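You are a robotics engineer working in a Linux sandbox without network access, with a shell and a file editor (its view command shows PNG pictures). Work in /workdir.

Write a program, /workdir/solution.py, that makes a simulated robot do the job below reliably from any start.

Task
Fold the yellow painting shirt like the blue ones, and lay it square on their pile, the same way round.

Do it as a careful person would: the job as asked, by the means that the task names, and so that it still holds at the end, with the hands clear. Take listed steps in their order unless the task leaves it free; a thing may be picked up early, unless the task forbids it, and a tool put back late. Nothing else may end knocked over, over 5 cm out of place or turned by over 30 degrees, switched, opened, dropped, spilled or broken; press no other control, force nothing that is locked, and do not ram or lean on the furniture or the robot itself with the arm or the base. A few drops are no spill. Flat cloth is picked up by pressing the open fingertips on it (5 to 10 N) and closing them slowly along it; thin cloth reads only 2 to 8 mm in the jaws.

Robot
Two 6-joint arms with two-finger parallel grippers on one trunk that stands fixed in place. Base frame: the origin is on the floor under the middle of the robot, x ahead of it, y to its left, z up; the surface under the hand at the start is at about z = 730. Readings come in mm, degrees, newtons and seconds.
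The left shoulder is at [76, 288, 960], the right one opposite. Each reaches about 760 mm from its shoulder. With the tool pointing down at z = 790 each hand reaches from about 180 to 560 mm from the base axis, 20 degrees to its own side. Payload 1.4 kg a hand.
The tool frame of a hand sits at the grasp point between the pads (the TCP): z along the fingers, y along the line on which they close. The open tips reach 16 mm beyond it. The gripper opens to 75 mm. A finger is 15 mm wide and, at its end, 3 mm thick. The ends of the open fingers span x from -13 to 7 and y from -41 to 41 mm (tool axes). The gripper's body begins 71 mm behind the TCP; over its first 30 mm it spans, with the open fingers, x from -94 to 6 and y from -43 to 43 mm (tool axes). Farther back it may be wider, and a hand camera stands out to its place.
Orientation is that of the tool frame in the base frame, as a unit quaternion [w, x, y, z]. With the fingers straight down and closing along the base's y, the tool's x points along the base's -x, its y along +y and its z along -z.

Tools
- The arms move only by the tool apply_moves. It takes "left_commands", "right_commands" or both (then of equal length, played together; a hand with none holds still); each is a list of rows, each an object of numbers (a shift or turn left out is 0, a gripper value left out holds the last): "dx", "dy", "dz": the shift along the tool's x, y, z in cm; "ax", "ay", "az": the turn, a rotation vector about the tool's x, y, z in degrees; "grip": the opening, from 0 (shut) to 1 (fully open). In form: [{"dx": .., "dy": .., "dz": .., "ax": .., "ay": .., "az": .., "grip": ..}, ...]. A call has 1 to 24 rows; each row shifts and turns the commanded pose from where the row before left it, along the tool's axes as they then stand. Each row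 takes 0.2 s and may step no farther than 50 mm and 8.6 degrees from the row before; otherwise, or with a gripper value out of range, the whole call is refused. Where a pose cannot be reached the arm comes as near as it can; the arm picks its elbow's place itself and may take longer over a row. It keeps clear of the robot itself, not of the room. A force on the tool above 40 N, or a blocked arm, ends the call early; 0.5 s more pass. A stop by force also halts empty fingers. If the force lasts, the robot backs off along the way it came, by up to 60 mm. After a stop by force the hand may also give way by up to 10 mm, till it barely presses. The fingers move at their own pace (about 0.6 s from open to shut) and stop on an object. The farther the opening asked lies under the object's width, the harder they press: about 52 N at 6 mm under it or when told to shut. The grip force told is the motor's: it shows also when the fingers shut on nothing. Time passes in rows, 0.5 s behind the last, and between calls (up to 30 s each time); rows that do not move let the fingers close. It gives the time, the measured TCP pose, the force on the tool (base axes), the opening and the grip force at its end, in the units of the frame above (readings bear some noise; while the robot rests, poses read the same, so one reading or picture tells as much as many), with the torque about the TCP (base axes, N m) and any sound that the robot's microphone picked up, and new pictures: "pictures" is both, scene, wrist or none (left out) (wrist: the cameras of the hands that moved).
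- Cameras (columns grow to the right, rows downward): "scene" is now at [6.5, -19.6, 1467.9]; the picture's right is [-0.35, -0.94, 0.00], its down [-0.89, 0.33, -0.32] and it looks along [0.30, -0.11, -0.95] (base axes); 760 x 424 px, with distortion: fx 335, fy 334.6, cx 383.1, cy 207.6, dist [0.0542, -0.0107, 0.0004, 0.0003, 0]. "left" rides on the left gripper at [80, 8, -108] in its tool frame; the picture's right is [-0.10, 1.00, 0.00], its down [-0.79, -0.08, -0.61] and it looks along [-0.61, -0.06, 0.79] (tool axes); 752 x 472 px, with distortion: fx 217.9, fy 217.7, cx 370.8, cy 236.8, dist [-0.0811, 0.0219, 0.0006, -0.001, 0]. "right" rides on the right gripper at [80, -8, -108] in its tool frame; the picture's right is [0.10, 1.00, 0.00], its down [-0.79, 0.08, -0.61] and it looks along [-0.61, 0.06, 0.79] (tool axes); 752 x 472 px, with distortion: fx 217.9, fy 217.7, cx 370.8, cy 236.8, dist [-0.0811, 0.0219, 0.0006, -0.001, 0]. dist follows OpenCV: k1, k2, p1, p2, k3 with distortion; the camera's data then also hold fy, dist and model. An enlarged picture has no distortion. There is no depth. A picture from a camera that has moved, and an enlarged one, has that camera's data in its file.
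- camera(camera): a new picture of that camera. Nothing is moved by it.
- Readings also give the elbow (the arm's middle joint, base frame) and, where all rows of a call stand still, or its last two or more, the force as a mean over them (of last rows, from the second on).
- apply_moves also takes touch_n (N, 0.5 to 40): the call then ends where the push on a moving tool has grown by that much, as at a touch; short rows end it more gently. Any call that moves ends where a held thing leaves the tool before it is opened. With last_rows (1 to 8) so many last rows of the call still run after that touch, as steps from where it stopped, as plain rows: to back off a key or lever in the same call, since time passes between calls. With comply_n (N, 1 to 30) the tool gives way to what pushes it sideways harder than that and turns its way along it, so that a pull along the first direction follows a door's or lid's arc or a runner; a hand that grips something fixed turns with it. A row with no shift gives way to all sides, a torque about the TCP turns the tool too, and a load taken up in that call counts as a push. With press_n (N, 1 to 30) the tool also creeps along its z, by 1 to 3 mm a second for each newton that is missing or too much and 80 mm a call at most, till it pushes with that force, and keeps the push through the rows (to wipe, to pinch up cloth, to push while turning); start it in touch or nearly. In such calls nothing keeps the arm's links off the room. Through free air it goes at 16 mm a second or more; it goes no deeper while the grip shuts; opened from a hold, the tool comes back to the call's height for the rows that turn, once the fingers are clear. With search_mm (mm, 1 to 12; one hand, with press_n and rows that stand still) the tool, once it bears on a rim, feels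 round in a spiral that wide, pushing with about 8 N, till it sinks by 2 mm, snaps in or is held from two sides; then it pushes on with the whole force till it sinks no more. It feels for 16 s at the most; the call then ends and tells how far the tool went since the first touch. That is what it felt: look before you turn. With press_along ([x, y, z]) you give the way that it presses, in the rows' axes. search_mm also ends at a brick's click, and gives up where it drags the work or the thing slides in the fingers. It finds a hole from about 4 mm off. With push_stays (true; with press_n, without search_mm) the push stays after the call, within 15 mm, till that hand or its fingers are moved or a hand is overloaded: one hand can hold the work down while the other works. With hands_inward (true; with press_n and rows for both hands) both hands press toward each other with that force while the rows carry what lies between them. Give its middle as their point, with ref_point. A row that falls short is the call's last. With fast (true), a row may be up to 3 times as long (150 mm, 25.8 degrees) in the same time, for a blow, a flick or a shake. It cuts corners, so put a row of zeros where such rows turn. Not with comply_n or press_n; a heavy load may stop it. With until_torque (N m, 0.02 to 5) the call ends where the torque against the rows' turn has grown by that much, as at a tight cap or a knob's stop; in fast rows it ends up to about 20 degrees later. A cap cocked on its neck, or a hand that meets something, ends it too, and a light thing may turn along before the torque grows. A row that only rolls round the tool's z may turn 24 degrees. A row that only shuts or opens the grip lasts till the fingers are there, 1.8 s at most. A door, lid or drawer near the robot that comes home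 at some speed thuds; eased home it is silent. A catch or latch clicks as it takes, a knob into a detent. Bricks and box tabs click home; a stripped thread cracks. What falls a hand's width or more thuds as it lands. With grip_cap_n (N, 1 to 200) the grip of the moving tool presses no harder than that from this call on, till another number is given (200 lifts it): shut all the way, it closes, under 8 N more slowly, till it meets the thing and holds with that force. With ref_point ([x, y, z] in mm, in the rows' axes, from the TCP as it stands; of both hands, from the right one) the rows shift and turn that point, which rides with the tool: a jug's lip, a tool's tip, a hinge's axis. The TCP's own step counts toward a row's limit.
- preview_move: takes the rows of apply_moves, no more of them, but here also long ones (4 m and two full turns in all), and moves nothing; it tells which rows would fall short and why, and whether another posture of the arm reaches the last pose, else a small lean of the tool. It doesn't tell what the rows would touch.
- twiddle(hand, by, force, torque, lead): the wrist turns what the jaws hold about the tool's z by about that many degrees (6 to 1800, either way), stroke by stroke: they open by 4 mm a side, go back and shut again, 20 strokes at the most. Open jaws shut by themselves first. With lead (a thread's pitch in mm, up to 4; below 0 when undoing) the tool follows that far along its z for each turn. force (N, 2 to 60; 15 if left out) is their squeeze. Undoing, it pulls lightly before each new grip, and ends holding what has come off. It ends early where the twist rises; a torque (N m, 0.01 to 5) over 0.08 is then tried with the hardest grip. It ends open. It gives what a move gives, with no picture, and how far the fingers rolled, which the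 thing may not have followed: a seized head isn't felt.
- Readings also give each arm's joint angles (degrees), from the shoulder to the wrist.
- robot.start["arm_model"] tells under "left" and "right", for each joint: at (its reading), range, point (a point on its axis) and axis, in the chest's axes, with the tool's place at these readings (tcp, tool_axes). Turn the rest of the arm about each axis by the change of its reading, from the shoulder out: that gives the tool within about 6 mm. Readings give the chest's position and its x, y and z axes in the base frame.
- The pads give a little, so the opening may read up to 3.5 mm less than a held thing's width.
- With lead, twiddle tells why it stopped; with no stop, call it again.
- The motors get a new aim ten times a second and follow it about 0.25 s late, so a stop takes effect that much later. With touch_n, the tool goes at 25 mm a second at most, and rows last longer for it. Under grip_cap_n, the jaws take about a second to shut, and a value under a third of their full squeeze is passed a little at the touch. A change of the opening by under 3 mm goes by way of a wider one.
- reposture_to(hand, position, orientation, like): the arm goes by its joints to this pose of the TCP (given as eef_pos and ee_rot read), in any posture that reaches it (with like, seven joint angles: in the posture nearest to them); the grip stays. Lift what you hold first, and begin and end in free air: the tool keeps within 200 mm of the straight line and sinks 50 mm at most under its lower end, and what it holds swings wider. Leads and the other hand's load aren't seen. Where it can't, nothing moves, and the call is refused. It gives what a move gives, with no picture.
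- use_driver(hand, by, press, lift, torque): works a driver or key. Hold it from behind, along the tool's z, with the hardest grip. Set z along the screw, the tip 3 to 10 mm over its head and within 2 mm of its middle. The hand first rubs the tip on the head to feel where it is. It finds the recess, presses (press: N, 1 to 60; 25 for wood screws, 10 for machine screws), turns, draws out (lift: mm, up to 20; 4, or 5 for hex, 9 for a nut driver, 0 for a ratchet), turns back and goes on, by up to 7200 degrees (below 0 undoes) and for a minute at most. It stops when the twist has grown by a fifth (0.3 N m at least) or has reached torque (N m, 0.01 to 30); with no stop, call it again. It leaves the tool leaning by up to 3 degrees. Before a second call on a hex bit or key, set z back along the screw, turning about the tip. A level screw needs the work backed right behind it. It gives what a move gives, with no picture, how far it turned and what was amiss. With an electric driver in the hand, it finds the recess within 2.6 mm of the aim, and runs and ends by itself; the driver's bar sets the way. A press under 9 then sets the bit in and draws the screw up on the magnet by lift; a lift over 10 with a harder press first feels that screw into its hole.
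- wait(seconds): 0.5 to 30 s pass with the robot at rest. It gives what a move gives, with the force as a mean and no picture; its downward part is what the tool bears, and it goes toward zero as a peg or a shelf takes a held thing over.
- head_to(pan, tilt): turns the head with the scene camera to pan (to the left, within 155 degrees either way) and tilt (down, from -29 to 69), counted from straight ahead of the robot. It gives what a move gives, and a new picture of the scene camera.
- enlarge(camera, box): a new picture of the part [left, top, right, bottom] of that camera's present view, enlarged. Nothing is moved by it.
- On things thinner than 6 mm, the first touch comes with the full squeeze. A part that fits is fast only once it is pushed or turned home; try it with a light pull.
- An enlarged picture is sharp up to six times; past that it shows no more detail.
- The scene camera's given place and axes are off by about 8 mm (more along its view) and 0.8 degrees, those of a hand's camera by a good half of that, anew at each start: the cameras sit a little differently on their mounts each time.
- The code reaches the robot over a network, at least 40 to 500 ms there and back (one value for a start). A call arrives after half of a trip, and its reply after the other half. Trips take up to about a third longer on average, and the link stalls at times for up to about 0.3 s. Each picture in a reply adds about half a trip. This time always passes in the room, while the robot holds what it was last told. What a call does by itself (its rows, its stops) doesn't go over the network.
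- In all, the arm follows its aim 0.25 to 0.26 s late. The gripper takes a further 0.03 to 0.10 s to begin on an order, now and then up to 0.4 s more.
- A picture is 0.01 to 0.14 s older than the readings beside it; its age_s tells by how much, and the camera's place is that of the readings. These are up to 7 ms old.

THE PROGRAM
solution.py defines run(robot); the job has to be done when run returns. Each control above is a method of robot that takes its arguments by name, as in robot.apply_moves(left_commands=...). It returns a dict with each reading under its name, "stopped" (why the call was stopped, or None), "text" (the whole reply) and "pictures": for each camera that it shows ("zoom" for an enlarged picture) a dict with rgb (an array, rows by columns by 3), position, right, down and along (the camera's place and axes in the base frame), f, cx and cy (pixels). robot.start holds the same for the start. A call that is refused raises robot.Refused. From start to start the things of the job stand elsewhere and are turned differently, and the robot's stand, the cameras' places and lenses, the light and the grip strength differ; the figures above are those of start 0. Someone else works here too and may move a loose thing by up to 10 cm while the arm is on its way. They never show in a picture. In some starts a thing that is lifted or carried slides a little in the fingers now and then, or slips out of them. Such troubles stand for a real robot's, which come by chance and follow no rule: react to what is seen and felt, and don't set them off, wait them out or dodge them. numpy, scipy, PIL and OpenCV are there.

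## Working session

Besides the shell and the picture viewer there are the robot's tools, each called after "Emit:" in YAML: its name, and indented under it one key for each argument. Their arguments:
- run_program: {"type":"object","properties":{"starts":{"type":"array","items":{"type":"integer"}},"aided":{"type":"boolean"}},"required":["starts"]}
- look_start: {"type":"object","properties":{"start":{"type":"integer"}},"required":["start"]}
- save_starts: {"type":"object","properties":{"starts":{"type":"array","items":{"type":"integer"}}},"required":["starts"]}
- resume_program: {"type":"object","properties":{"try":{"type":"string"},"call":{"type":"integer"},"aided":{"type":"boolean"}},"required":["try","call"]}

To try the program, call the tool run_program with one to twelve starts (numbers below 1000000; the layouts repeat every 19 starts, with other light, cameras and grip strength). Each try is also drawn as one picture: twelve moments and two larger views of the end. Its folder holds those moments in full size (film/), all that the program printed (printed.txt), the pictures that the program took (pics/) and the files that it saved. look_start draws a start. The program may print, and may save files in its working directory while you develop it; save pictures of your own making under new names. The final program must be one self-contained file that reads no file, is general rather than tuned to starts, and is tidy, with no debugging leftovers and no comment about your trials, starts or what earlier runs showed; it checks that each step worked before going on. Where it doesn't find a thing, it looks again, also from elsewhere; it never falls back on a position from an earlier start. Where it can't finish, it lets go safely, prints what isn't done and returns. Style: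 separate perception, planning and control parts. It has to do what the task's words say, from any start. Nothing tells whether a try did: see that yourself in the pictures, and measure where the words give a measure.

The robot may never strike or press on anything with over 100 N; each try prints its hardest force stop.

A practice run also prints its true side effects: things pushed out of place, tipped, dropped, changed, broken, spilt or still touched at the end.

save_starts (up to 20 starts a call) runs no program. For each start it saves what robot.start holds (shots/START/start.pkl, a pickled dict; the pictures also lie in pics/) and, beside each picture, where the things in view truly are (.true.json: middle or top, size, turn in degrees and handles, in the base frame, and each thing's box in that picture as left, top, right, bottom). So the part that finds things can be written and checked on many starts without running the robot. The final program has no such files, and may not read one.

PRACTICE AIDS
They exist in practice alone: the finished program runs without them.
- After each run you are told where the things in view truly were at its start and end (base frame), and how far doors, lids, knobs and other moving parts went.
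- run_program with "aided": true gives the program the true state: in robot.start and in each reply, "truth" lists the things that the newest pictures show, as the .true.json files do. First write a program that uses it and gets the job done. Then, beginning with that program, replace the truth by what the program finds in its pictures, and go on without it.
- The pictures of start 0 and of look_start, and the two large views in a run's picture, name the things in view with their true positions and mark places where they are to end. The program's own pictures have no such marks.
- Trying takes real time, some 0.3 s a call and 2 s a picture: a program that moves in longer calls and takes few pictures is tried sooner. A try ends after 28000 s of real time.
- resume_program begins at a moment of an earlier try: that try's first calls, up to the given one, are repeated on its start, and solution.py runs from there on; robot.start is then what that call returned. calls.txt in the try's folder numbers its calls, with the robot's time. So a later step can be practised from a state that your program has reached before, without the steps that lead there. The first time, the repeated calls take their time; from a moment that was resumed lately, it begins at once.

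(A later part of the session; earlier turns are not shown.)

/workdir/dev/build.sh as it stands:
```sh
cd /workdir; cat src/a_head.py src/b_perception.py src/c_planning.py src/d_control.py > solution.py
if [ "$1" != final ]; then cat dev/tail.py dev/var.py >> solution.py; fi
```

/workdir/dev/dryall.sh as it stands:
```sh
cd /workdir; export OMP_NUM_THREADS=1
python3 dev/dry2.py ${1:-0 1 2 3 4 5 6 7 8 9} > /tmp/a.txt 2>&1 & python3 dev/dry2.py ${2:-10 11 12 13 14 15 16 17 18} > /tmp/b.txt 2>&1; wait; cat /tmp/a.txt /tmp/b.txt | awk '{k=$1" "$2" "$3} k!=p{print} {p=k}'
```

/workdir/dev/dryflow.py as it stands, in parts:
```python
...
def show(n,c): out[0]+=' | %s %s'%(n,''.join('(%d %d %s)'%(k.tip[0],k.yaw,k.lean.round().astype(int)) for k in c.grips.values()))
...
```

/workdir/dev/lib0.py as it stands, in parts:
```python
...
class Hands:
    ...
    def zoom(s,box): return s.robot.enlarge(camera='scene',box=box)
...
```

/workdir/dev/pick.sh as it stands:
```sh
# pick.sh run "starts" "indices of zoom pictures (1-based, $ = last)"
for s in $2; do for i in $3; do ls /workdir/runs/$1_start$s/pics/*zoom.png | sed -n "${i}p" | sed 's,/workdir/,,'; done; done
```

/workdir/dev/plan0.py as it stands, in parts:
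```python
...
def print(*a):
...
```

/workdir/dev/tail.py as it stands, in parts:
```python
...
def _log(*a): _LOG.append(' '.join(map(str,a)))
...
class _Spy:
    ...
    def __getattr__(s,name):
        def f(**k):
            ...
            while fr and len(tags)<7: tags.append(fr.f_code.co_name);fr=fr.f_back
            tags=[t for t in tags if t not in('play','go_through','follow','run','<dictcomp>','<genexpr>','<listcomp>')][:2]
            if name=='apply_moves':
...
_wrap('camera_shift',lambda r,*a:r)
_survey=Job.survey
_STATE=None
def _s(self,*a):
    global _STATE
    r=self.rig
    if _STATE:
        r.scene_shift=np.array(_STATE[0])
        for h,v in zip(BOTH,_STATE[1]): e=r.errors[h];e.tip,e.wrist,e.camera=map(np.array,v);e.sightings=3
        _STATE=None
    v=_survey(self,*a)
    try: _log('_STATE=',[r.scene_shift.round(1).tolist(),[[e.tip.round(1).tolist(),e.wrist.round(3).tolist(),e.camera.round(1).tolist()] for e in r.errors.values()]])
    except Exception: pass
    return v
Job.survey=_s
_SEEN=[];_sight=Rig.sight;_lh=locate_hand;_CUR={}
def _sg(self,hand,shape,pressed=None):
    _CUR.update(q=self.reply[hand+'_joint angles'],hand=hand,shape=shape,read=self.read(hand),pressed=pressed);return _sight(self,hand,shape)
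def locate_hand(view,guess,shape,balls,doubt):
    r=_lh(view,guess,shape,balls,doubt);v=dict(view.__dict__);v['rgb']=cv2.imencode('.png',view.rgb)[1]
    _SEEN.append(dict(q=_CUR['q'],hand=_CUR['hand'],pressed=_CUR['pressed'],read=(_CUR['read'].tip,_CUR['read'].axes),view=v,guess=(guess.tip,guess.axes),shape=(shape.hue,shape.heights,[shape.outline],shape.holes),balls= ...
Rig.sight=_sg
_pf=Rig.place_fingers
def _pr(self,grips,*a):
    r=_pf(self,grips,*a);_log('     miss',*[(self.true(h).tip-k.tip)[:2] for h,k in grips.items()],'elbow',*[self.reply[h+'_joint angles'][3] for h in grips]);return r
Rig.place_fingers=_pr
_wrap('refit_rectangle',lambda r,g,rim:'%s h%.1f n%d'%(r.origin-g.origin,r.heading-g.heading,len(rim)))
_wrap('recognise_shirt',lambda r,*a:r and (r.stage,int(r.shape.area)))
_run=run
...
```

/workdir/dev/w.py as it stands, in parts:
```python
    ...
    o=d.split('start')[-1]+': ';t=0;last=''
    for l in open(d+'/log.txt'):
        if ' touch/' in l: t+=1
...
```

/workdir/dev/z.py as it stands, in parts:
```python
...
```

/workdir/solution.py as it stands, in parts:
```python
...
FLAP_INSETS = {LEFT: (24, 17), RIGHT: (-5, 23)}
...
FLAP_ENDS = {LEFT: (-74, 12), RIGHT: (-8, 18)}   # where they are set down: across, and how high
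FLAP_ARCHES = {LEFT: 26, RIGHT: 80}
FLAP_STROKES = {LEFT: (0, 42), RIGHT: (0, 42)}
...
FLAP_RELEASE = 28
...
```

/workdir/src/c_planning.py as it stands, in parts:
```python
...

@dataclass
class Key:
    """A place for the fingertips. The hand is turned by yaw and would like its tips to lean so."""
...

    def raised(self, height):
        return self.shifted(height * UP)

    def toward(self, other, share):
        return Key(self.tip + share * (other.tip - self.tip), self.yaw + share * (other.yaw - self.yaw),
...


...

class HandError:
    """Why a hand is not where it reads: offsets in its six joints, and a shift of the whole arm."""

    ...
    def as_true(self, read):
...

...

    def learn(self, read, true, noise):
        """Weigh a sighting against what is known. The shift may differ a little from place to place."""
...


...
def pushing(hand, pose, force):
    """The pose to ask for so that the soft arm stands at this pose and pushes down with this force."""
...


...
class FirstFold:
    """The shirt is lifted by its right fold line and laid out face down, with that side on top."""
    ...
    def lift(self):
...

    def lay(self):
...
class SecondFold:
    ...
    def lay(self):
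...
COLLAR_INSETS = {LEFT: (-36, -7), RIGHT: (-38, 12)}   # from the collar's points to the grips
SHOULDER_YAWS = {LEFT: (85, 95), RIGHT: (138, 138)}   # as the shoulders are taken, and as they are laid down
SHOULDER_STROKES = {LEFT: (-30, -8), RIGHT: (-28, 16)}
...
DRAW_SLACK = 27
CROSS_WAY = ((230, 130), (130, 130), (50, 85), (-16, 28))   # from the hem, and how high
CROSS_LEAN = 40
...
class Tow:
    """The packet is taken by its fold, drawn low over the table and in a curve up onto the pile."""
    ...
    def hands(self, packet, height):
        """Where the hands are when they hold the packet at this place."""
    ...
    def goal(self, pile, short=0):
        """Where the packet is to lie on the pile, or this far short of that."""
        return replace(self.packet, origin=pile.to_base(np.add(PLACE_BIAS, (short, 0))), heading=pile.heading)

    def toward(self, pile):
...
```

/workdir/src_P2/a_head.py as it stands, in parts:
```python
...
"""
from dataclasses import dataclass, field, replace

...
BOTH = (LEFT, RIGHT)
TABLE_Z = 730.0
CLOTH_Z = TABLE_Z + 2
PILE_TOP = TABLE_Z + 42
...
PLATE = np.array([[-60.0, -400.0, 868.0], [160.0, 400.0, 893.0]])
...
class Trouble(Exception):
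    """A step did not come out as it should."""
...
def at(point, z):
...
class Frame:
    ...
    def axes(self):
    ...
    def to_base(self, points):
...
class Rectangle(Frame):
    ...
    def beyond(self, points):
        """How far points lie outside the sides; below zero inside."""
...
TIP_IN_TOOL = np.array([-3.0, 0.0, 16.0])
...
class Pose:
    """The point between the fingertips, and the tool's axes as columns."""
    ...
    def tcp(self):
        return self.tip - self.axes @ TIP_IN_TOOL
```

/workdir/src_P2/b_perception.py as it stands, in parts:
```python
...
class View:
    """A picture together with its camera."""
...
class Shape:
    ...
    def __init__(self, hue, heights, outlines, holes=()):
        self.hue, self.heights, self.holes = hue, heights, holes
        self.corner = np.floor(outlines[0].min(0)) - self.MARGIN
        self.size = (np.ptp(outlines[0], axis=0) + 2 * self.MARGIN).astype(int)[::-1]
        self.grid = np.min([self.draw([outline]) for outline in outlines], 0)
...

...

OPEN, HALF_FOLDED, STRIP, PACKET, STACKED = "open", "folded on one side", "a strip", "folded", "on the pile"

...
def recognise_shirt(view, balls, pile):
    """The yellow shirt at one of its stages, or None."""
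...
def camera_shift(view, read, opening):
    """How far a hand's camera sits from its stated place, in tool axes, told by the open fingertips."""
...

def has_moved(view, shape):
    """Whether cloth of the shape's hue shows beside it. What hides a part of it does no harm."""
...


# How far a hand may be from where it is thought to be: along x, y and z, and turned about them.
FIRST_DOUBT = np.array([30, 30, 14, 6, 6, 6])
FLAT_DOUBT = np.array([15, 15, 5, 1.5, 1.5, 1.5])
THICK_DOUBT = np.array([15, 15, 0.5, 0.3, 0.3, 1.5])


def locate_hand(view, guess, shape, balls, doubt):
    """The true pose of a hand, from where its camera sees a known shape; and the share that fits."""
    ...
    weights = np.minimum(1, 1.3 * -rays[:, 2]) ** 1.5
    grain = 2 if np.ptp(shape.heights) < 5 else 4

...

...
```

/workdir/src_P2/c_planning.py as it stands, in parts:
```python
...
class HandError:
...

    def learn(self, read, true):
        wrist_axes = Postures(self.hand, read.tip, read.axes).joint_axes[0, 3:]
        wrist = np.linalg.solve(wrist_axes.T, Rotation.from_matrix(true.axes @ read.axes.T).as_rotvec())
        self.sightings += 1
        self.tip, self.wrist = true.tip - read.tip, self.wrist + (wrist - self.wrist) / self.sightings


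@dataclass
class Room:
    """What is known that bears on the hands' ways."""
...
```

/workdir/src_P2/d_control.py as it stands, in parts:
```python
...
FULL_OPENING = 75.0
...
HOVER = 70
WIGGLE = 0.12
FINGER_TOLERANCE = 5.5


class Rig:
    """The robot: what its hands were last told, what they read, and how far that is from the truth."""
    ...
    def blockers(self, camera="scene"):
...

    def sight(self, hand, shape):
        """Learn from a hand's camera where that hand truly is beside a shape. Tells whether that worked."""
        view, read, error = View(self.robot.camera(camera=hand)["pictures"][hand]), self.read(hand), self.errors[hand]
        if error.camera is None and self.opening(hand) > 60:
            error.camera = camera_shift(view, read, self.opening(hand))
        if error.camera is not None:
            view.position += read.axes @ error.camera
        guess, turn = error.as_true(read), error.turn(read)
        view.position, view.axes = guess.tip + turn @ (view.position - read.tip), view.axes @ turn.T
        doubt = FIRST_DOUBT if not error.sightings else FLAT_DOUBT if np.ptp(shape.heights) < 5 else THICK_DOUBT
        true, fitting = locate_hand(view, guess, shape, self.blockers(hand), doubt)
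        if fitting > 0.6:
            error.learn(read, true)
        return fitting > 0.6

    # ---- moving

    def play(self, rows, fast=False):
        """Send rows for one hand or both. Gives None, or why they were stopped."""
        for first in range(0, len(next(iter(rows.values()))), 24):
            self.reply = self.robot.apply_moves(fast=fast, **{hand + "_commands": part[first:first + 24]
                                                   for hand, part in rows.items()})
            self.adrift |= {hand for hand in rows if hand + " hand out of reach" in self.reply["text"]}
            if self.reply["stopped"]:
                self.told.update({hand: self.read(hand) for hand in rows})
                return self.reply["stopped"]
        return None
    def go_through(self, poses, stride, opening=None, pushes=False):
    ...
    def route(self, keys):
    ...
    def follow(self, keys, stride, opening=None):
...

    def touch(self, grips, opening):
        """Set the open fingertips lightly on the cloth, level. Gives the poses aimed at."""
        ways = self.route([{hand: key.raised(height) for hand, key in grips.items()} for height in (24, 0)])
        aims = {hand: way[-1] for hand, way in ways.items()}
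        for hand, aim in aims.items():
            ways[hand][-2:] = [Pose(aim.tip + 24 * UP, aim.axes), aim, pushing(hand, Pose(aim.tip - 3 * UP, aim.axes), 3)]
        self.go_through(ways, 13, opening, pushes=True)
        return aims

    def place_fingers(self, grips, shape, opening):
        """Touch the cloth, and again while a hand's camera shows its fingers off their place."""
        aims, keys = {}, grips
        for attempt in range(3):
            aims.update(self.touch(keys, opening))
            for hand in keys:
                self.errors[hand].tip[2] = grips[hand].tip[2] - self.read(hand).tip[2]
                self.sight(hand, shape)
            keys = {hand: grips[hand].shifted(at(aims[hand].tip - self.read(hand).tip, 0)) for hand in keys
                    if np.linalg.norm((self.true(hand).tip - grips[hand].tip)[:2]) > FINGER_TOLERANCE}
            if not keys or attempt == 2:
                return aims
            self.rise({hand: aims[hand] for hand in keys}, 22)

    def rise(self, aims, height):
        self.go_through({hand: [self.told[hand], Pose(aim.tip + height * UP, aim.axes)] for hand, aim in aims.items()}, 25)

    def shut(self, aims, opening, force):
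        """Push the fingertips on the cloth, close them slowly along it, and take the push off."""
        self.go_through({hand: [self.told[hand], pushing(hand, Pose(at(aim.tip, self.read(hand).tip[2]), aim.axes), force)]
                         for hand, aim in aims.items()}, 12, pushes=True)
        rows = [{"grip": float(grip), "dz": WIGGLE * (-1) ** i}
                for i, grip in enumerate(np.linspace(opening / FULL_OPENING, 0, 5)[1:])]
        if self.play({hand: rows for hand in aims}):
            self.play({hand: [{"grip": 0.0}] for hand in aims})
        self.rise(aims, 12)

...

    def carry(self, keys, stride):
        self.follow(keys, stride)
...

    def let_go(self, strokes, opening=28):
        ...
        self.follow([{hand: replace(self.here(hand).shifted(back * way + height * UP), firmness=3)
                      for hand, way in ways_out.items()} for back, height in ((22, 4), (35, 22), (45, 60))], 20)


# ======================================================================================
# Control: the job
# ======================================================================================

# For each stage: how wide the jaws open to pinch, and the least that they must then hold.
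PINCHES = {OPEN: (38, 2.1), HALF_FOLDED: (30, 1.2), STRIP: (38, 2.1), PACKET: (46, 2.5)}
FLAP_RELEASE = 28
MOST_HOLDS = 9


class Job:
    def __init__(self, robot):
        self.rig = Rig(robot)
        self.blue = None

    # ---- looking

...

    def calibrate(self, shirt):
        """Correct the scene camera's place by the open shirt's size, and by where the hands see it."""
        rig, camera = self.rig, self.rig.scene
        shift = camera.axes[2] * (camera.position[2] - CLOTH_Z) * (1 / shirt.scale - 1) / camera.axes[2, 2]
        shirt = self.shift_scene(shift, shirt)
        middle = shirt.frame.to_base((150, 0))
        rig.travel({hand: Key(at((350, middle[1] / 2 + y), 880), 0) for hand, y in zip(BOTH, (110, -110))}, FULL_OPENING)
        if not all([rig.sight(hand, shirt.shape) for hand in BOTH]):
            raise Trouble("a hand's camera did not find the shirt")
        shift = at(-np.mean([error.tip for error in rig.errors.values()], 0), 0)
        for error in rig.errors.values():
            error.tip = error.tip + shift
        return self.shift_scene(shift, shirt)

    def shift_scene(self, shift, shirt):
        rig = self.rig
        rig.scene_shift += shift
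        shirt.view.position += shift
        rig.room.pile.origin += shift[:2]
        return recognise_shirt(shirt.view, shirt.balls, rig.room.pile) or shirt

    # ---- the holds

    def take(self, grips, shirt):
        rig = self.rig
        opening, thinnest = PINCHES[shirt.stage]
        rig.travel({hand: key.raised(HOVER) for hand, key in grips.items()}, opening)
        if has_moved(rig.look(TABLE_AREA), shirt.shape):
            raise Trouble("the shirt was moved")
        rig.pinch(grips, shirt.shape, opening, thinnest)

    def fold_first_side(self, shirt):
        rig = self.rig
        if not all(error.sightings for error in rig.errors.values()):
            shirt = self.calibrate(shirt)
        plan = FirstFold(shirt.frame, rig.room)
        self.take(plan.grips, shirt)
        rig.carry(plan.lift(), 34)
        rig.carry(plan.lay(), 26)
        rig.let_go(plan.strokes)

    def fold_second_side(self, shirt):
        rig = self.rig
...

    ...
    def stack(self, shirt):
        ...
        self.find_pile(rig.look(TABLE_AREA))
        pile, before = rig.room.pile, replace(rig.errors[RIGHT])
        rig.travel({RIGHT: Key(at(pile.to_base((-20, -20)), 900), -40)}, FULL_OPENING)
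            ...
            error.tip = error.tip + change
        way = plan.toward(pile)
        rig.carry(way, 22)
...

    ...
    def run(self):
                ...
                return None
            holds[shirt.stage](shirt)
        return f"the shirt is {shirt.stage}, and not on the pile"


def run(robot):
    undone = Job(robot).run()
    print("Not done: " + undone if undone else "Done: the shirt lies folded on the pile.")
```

View /workdir/pics/m.png

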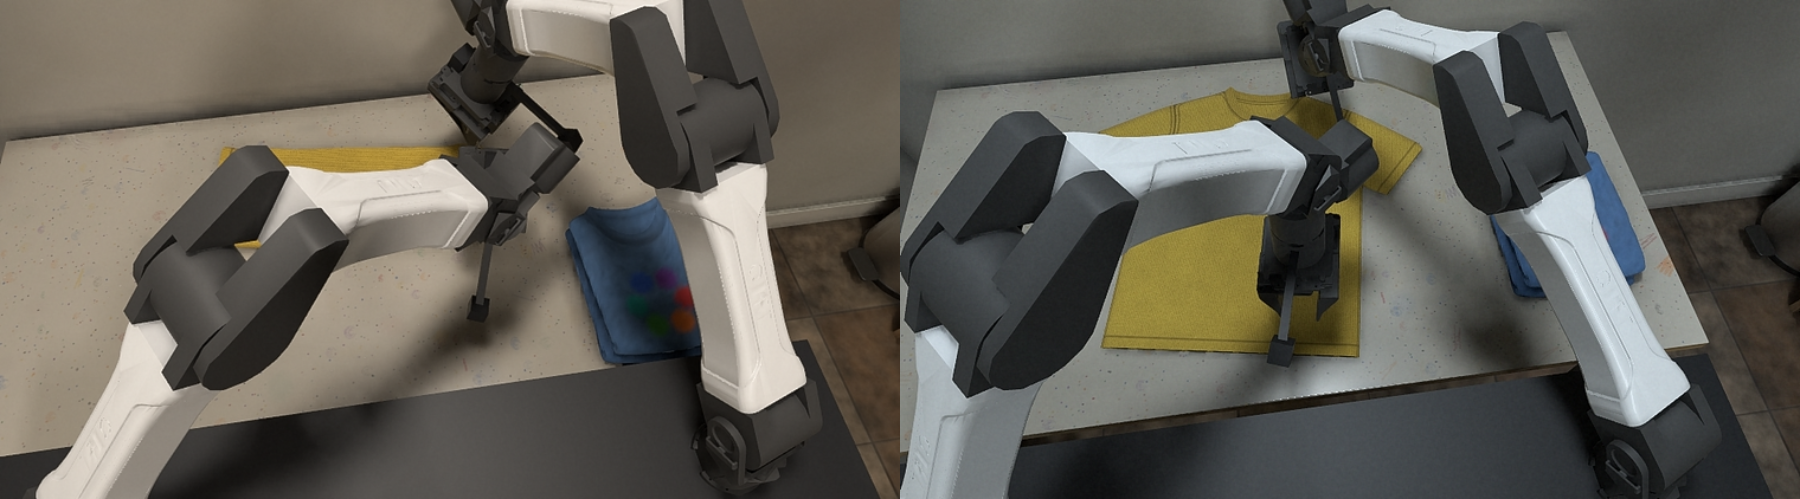

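```bash
cd /workdir; cat dev/dryflow.py; python3 - <<'E'
def sub(s,a,b,new):
    i=s.index(a);j=s.index(b,i) if b else len(s);return s[:i]+new+s[j:]
p='src/b_perception.py';s=open(p).read()
s=sub(s,'def has_moved','# How far a hand may be','')
s=s.replace('''THICK_DOUBT = np.array([15, 15, 0.5, 0.3, 0.3, 1.5])
''','''THICK_DOUBT = np.array([15, 15, 2, 0.5, 0.5, 1.5])
''')
s=s.replace('''        self.hue, self.heights, self.holes = hue, heights, holes
''','''        self.hue, self.heights, self.holes = hue, heights, holes
        self.flat = np.ptp(heights) < 5
''').replace('grain = 2 if np.ptp(shape.heights) < 5 else 4','grain = 2 if shape.flat else 4')
open(p,'w').write(s)

p='src/a_head.py';s=open(p).read()
s=s.replace('''        return self.tip - self.axes @ TIP_IN_TOOL
''','''        return self.tip - self.axes @ TIP_IN_TOOL

    def less(self, other):
        """The shift and the turn that lead from the other pose to this."""
        return np.r_[self.tip - other.tip, Rotation.from_matrix(self.axes @ other.axes.T).as_rotvec(degrees=True)]
''')
open(p,'w').write(s)

p='src/c_planning.py';s=open(p).read()
s=sub(s,'    def learn(self, read, true, noise)','@dataclass\nclass Room','''    def learn(self, read, true):
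        """Weigh a sighting against what is known. The shift may differ a little from place to place."""
        effects, spread = self.effects(read)[0], self.spread + np.diag([0] * 6 + [4, 4, 2])
        gain = spread @ effects @ np.linalg.inv(effects.T @ spread @ effects + np.diag(SIGHTING_NOISE) ** 2)
        self.causes = self.causes + gain @ (true.less(read) - self.causes @ effects)
        self.spread, self.known = spread - gain @ effects.T @ spread, True


''')
s=s.replace('class HandError:','SIGHTING_NOISE = (1, 1, 1.5, 0.5, 0.5, 0.4)\n\n\nclass HandError:')
s=s.replace("RIGHT: (138, 138)}","RIGHT: (130, 60)}").replace("(50, 85), (-16, 28))","(70, 85), (10, 28))")
open(p,'w').write(s)

p='src/d_control.py';s=open(p).read()
s=s.replace('FINGER_TOLERANCE = 5.5\n','')
s=sub(s,'    def sight(self','    # ---- moving','''    def sight(self, hand, shape):
        """Where a hand truly is, told by its camera's view of a shape; None if that does not show."""
        view, read, error = View(self.robot.camera(camera=hand)["pictures"][hand]), self.read(hand), self.errors[hand]
        if error.camera is None and self.opening(hand) > 60:
            error.camera = camera_shift(view, read, self.opening(hand))
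        if error.camera is not None:
            view.position += read.axes @ error.camera
        guess = error.as_true(read)
        turn = guess.axes @ read.axes.T
        view.position, view.axes = guess.tip + turn @ (view.position - read.tip), view.axes @ turn.T
        doubt = FIRST_DOUBT if not error.known else FLAT_DOUBT if shape.flat else THICK_DOUBT
        true, fitting = locate_hand(view, guess, shape, self.blockers(hand), doubt)
        return true if fitting > 0.6 else None

    def sees_in_place(self, shape):
        """Whether the hands' cameras find a shape where it is thought to lie. A flat one also corrects the hands."""
        in_place = False
        for hand in BOTH:
            true = self.sight(hand, shape)
            if true is not None and np.linalg.norm(true.less(self.true(hand)) * [1, 1, 0, 0, 0, 3]) < 14:
                in_place = True
                if shape.flat:
                    self.errors[hand].learn(self.read(hand), true)
        return in_place

''')
s=sub(s,'    def touch(self','    def carry(self','''    def touch(self, grips, opening):
        """Set the open fingertips lightly on the cloth, making up for the arms' lag. Gives the poses aimed at."""
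        ways = self.route([{hand: key.raised(height) for hand, key in grips.items()} for height in (36, 0)])
        aims = {hand: way[-1] for hand, way in ways.items()}
        self.go_through({hand: ways[hand][:-2] + [aim.raised(36), aim.raised(22)] for hand, aim in aims.items()},
                        16, opening)
        aims = {hand: Pose(aim.tip + at(np.clip(aim.tip - self.read(hand).tip, -10, 10), 0), aim.axes)
                for hand, aim in aims.items()}
        self.go_through({hand: [self.told[hand], aim.raised(14), aim, pushing(hand, aim.raised(-3), 3)]
                         for hand, aim in aims.items()}, 11, pushes=True)
        return aims

    def shut(self, aims, opening, force):
        """Push the fingertips on the cloth, close them slowly along it, and take the push off."""
        self.go_through({hand: [self.told[hand], pushing(hand, Pose(at(aim.tip, self.read(hand).tip[2]), aim.axes), force)]
                         for hand, aim in aims.items()}, 12, pushes=True)
        rows = [{"grip": float(grip), "dz": WIGGLE * (-1) ** i}
                for i, grip in enumerate(np.linspace(opening / FULL_OPENING, 0, 5)[1:])]
        if self.play({hand: rows for hand in aims}):
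            self.play({hand: [{"grip": 0.0}] for hand in aims})
        with suppress(Trouble):   # cloth that escapes here shows in the opening
            self.go_through({hand: [self.told[hand], aim.raised(12)] for hand, aim in aims.items()}, 25)

    def pinch(self, grips, opening, thinnest):
        """Pinch up cloth at each grip; a hand that got too little tries again, wider and harder."""
        for attempt in range(4):
            wide = opening + 5 * attempt
            self.shut(self.touch(grips, wide), wide, 7 + attempt)
            grips = {hand: key for hand, key in grips.items() if self.opening(hand) < thinnest - 0.2 * attempt}
            if not grips:
                return
            self.play({hand: [{"grip": wide / FULL_OPENING}] for hand in grips})
        raise Trouble("the cloth could not be pinched up")

''')
s=s.replace('''for back, height in ((22, 4), (35, 22), (45, 60))], 20)
''','''for back, height in ((22, 4), (35, 22), (45, 60))], 20)

    def put_down(self):
        """Lower what the hands hold till it lies on the table or the pile, and let go of it."""
        holding = {hand: self.here(hand) for hand in BOTH if self.opening(hand) < 20}
        for key in holding.values():
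            place = np.maximum(key.tip[:2], (PLATE[1, 0] + 110, -np.inf))
            key.tip = at(place, min(key.tip[2], 35 + (PILE_TOP if self.room.pile.beyond(place) < 40 else TABLE_Z)))
        if holding:
            with suppress(Trouble):
                self.follow([holding], 20)
            self.play({hand: [{"grip": 0.5}] for hand in holding})
            self.follow([{hand: self.here(hand).raised(70) for hand in holding}], 20)
''')
s=sub(s,'    def calibrate(self','    def fold_second_side','''    def calibrate(self, shirt):
        """Correct the scene camera's place by the open shirt's size, and by where the hands see it."""
        rig, camera = self.rig, self.rig.scene
        shift = camera.axes[2] * (camera.position[2] - CLOTH_Z) * (1 / shirt.scale - 1) / camera.axes[2, 2]
        shirt = self.shift_scene(shift, shirt)
        middle = shirt.frame.to_base((150, 0))
        rig.travel({hand: Key(at((350, middle[1] / 2 + y), 880), 0) for hand, y in zip(BOTH, (110, -110))}, FULL_OPENING)
        sightings = {hand: (rig.read(hand), rig.sight(hand, shirt.shape)) for hand in BOTH}
        if any(true is None for _, true in sightings.values()):
            raise Trouble("a hand's camera did not find the shirt")
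        again = self.survey()
        if again is None or again.stage != OPEN or np.percentile(shirt.shape.beyond(again.shape.outline), 90) > 5:
            raise Trouble("the shirt was moved")
        for hand, sighting in sightings.items():
            rig.errors[hand].learn(*sighting)
        shift = at(-np.mean([error.causes[6:] for error in rig.errors.values()], 0), 0)
        for error in rig.errors.values():
            error.causes[6:] += shift
        return self.shift_scene(shift, again)

    def shift_scene(self, shift, shirt):
        rig = self.rig
        rig.scene_shift += shift
        shirt.view.position += shift
        rig.room.pile.origin += shift[:2]
        return recognise_shirt(shirt.view, shirt.balls, rig.room.pile) or shirt

    # ---- the holds

    def take(self, grips, shirt):
        """Pinch the shirt at the grips, unless it is no longer where the last look found it."""
        rig = self.rig
        opening, thinnest = PINCHES[shirt.stage]
        rig.travel({hand: key.raised(HOVER) for hand, key in grips.items()}, opening)
        confirmed = self.doubted is not None and np.percentile(abs(self.doubted.beyond(shirt.shape.outline)), 90) < 4
        if not rig.sees_in_place(shirt.shape) and not confirmed:
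            self.doubted = shirt.shape
            raise Trouble("the shirt seems to have been moved")
        rig.pinch(grips, opening, thinnest)

    def fold_first_side(self, shirt):
        rig = self.rig
        if not all(error.known for error in rig.errors.values()):
            shirt = self.calibrate(shirt)
        plan = FirstFold(shirt.frame, rig.room)
        self.take(plan.grips, shirt)
        rig.carry(plan.lift(), 34)
        rig.carry(plan.lay(), 26)
        rig.let_go(plan.strokes)

''')
s=s.replace("        self.blue = None\n","        self.blue = None\n        self.doubted = None   # a shape that the hands' cameras did not find in its place\n")
s=sub(s,'        pile, before = rig.room.pile','        way = plan.toward(pile)','''        pile, plan = rig.room.pile, Tow(shirt.frame, rig.room)
        self.take(plan.grips, shirt)
''')
s=s.replace('''            holds[shirt.stage](shirt)
''','''            try:
                holds[shirt.stage](shirt)
            except (Trouble, self.rig.robot.Refused) as trouble:
                print("Looking again:", trouble)
                self.rig.put_down()
''')
s=s.replace('''    undone = Job(robot).run()
''','''    try:
        undone = Job(robot).run()
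    except (Trouble, robot.Refused) as trouble:
        undone = f"the shirt is not on the pile, for the hands could not go on ({trouble})"
''')
open(p,'w').write(s)
p='src/a_head.py';s=open(p).read()
s=s.replace('from dataclasses','from contextlib import suppress\nfrom dataclasses')
s=s.replace('''    def less(self''','''    def raised(self, height):
        return Pose(self.tip + (0, 0, height), self.axes)

    def less(self''')
open(p,'w').write(s)

p='dev/tail.py';s=open(p).read()
s=sub(s,'_survey=Job.survey','_SEEN=[]','''_survey=Job.survey
_STATE=None
def _s(self,*a):
    global _STATE
    r=self.rig
    if _STATE:
        r.scene_shift=np.array(_STATE[0])
        for h,v in zip(BOTH,_STATE[1]): e=r.errors[h];e.causes,e.camera=map(np.array,v);e.known=True;e.spread=np.diag([.2]*6+[1]*3)**2
        _STATE=None
    v=_survey(self,*a)
    try: _log('_STATE=',[r.scene_shift.round(1).tolist(),[[e.causes.round(2).tolist(),e.camera.round(1).tolist()] for e in r.errors.values()]])
    except Exception: pass
    if v: _log('SURVEY',r.robot.n,v.stage)
    return v
Job.survey=_s
_lg=Rig.let_go;_PICS=True
def _l(self,*a,**k):
    if _PICS:
        for h in BOTH: self.robot.camera(camera=h)
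        _log('HELD',self.robot.n)
    return _lg(self,*a,**k)
Rig.let_go=_l
_pd=Rig.put_down
def _p(self):
    import sys;_log('TROUBLE',sys.exc_info()[1]);return _pd(self)
Rig.put_down=_p
''')
s=s.replace('_pf=Rig.place_fingers','_pf=Rig.touch').replace('Rig.place_fingers=_pr','Rig.touch=_pr').replace('(self.true(h).tip-k.tip)[:2]','(self.true(h).tip-k.tip)')
s=s.replace("'<listcomp>')]","'<listcomp>','_pr','_l','_s')]")
open(p,'w').write(s)
E
cat > dev/st.py <<'E'
# st.py RUN stage(s) [starts] : the survey pictures at which the shirt was recognised at that stage
import sys,glob,re,os
run,stages=sys.argv[1],sys.argv[2];N={'o':'open','h':'folded on one side','s':'a strip','p':"folded",'e':'on the pile'}
for c in stages:
  for d in ([f'runs/{run}_start{s}' for s in sys.argv[3:]] or sorted(glob.glob(f'runs/{run}_start*'))):
    Z=sorted(glob.glob(d+'/pics/*zoom.png'));calls=[l for l in open(d+'/calls.txt')];en=[int(l.split()[0].rstrip(':.')) for l in calls if 'enlarge' in l];hit=None
    for l in open(d+'/log.txt'):
        m=re.match(r'SURVEY (\d+) (.*)',l)
        if m and m[2]==N[c]: hit=int(m[1])
    if hit in en: print(Z[en.index(hit)])
    elif c=='e': print(Z[-1])
E
head -5 runs/021_start59/calls.txt | cut -c1-150; ls runs/021_start59/pics | head
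```

```text
rig.sight=lambda *a:True
plan=FirstFold(shirt,rig.room)
out.append('A%d %s'%(plan.cost,[int(round(k.yaw-shirt.heading)) for k in plan.grips.values()]))
def take(g): rig.travel({h:k.raised(HOVER) for h,k in g.items()},40);rig.shut(rig.touch(g,40),40,7)
def leans(): out[0]+=' '+''.join(str(key_of(rig.told[h]).lean.round().astype(int)) for h in BOTH)
def show(n,c): out[0]+=' | %s %s'%(n,''.join('(%d %d %s)'%(k.tip[0],k.yaw,k.lean.round().astype(int)) for k in c.grips.values()))
import os;H=os.environ.get('H','1234')
f.tag='park';rig.park()
if '1' in H:
    f.tag='look';rig.travel({hand: Key(at((350, shirt.origin[1] / 2 + y), 880), 0) for hand, y in zip(BOTH, (110, -110))})
    f.tag='take1';take(plan.grips)
    f.tag='lift';rig.carry(plan.lift(),34);f.tag='out';rig.carry(plan.lay(),26);leans()
    f.tag='letgo1';rig.let_go(plan.strokes);f.tag='park1';rig.park()
half=Frame(FIRST_FOLD_PLACE.to_base((-212,-93)),FIRST_FOLD_PLACE.heading)
for n,c in ((2,SecondFold(half,half.to_base(HALF_FOLDED_CUT*.98),rig.room)),(3,CrossFold(Rectangle(half.to_base((212,0)),half.heading,424,182),half.to_base([(0,90),(440,56),(440,-56),(0,-90)]),rig.room))):
    if str(n) in H: show('',c);f.tag='take%d'%n;take(c.grips);f.tag='lay%d'%n;rig.carry(c.lay(),26);leans();f.tag='letgo%d'%n;rig.let_go(c.strokes);f.tag='park%d'%n;rig.park()
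if '4' in H:
    f.tag='pile';rig.travel({RIGHT: Key(at(pile.to_base((-20,-20)), 900), -40)})
    c=Tow(Rectangle(np.array([508.,25]),88,205,182),rig.room);show('T',c)
    f.tag='take4';take(c.grips);f.tag='tow';rig.carry(c.toward(pile),22);leans();f.tag='last';rig.carry([c.hands(c.goal(pile),END_HEIGHT)],8);leans()
    f.tag='letgo4';rig.let_go({h:at((-10,0),0) for h in BOTH});f.tag='park4';rig.park()
1 3.6 s apply_moves
2 4.9 s head_to
3 5.2 s enlarge
4 5.4 s enlarge
5 5.8 s enlarge
000_left.json
000_left.png
000_right.json
000_right.png
000_scene.json
000_scene.png
002_scene.json
002_scene.png
003_zoom.json
003_zoom.png
```

```bash
cd /workdir; python3 dev/w.py 021 | cut -c1-330; python3 dev/z.py 5 130 270 1.2 735 $(for s in 26 38 39 40 43 48 51 52 53 55; do ls runs/020_start$s/pics/*zoom.png | sed -n 6p; done); sed -i "/f.tag='pile'/d" dev/dryflow.py; echo "_VARIANTS={}" > dev/var.py; time sh dev/dryall.sh "0 5" "3 13"
```

```text
58: t1 l3.2 r2.4, || t2 l3.2 r1.8, || h-98.4 408x164 t3 l2.4 r5.6, || h88.9 206x195 t3 l0.0 r6.0, t1 l0.0, t3 l0.0, t1 l0.0, 
59: t1 l4.7 r3.5, || t2 l3.4 r2.2, || h-97.5 421x183 t2 l1.6 r3.5, t1 l1.7, t2 l1.6, t1 l3.4, || h82.8 214x201 t2 l6.3 r6.4, || h-5.2 205x205 
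60: t2 l4.2 r2.9, || t1 l3.2 r1.9, || h-95.1 424x184 t3 l3.5 r3.8, || h88.4 208x201 t3 l5.1 r6.4, || h-0.5 223x229 
61: t1 l3.2 r3.0, || t2 l2.4 r1.9, || h-96.6 427x178 t3 l3.0 r4.1, || h90.5 243x183 [(left hand): the force on the tool passe] t3 l0.0 r5.4, t3 l0.0, t3 l3.5, [left hand out of reach] [left hand out of reach] || h-0.9 153x241 
64: t3 l3.9 r3.1, || t2 l2.3 r2.0, || h-96.3 427x170 t2 l2.7 r2.7, || h93.0 241x180 t3 l6.2 r1.6, t3 r0.0, t3 r0.0, [(right hand): the force on the tool pass] t1 r0.0, 
65: t1 l5.3 r3.0, || t2 l1.1 r1.9, t2 l3.4, || h-95.4 425x184 t3 l4.2 r4.2, || h83.6 232x197 t3 l4.2 r7.2, || h3.5 218x202 
66: t1 l3.6 r2.8, || t2 l3.2 r2.4, || h-98.0 426x186 t3 l2.6 r3.4, || h87.5 186x198 t2 l4.4 r5.6, || h-4.5 215x202 
67: t2 l3.2 r2.4, || t2 l2.2 r2.4, || h-96.2 426x181 t2 l2.0 r3.4, [(left hand): the held thing left the too] 
70: t1 l3.2 r3.0, || t1 l3.5 r1.6, || h-96.8 427x171 
71: t3 l3.1 r2.9, || t2 l2.3 r1.8, || h-98.1 418x182 t3 l3.4 r3.9, || h88.4 225x192 t3 l1.0 r4.7, [(left hand): the held thing left the too] 
73: 
75: t3 l3.0 r2.7, || t2 l2.3 r2.3, || h-97.5 425x184 t2 l3.4 r2.9, || h81.3 203x201 t3 l6.1 r6.2, || h1.7 216x206 
== 0 t108 cpu30 A718 [32, 0] [14 -6][5 0] |  (370 -97 [0 0])(246 83 [0 0]) [-19   2][-6  9] |  (406 -12 [35 -7])(537 41 [12 10]) [ 40 -42][32 24] | T (436 -22 [ 33 -13])(574 46 [17 17]) [ -4 -72][ 38 -13] [-12 -69][ 38 -13]
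   !! letgo4 ikl 4 [ 216. -417.  809.][-16. -68.]
== 5 t108 cpu29 A3508 [32, 24] [14 -6][5 1] |  (370 -97 [0 0])(246 83 [0 0]) [-19   2][-6  9] |  (406 -12 [35 -7])(537 41 [12 10]) [ 40 -42][32 24] | T (436 -22 [ 33 -13])(574 46 [17 17]) [ 13 -48][ 38 -13] [ 13 -48][ 25 -16]
   !! take1 tabr 8 [646.  27. 733.][39. 22.]
== 3 t108 cpu30 A641 [16, 16] [13 -8][5 0] |  (370 -97 [0 0])(246 83 [0 0]) [-19   2][-6  9] |  (406 -12 [35 -7])(537 41 [12 10]) [ 40 -42][32 24] | T (436 -22 [ 33 -13])(574 46 [17 17]) [ 12 -74][ 38 -13] [ 10 -68][ 38 -13]
   !! letgo4 ikl 5 [ 265. -417.  809.][  6. -67.]
== 13 t107 cpu30 A1014 [16, 24] [13 -8][5 1] |  (370 -97 [0 0])(246 83 [0 0]) [-19   2][-6  9] |  (406 -12 [35 -7])(537 41 [12 10]) [ 40 -42][32 24] | T (436 -22 [ 33 -13])(574 46 [17 17]) [ -1 -39][ 1 -1] [-12 -35][-5  5]
real	1m0.075s
user	1m56.404s
sys	0m2.112s
```

View /workdir/pics/m.png

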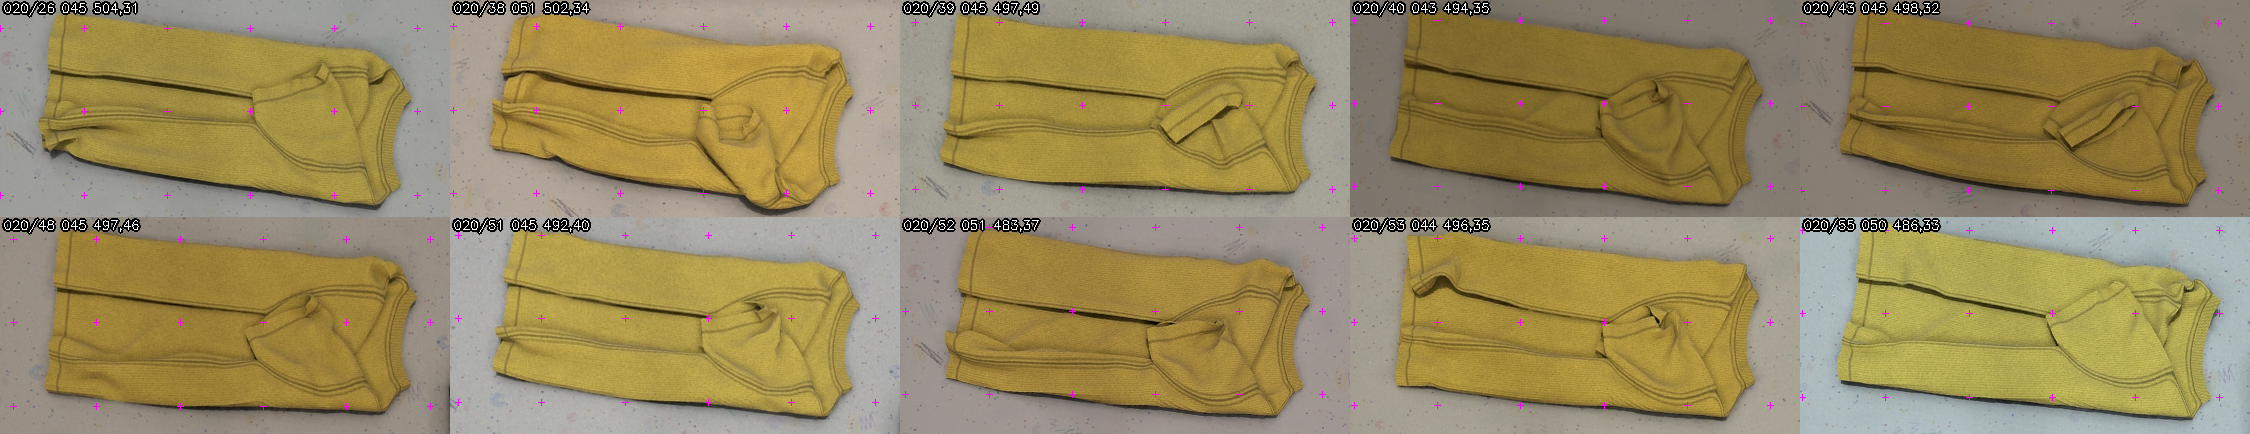

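```bash
cd /workdir; cat > dev/var.py <<'E'
_a={}
_b=dict(FLAP_ENDS={'left':(-74,12),'right':(18,42)},FLAP_ARCHES={'left':26,'right':60},FLAP_RELEASE=40)
_e=dict(FLAP_ENDS={'left':(-74,12),'right':(4,20)},FLAP_STROKES={'left':(0,55),'right':(0,70)})
_f=dict(FLAP_ENDS={'left':(-74,12),'right':(8,28)},FLAP_ARCHES={'left':26,'right':70},FLAP_STROKES={'left':(0,42),'right':(-15,55)},FLAP_INSETS={'left':(24,17),'right':(-18,30)},FLAP_RELEASE=36)
_VARIANTS={0:_a,1:_b,2:_e,3:_f,7:_a,8:_b,10:_e,11:_f,12:_a,13:_b,15:_e,16:_f}
E
sh dev/build.sh; python3 -c "import ast;ast.parse(open('solution.py').read())"; python3 -m pyflakes solution.py 2>&1 | head
```

```text
python3.13: No module named pyflakes
```

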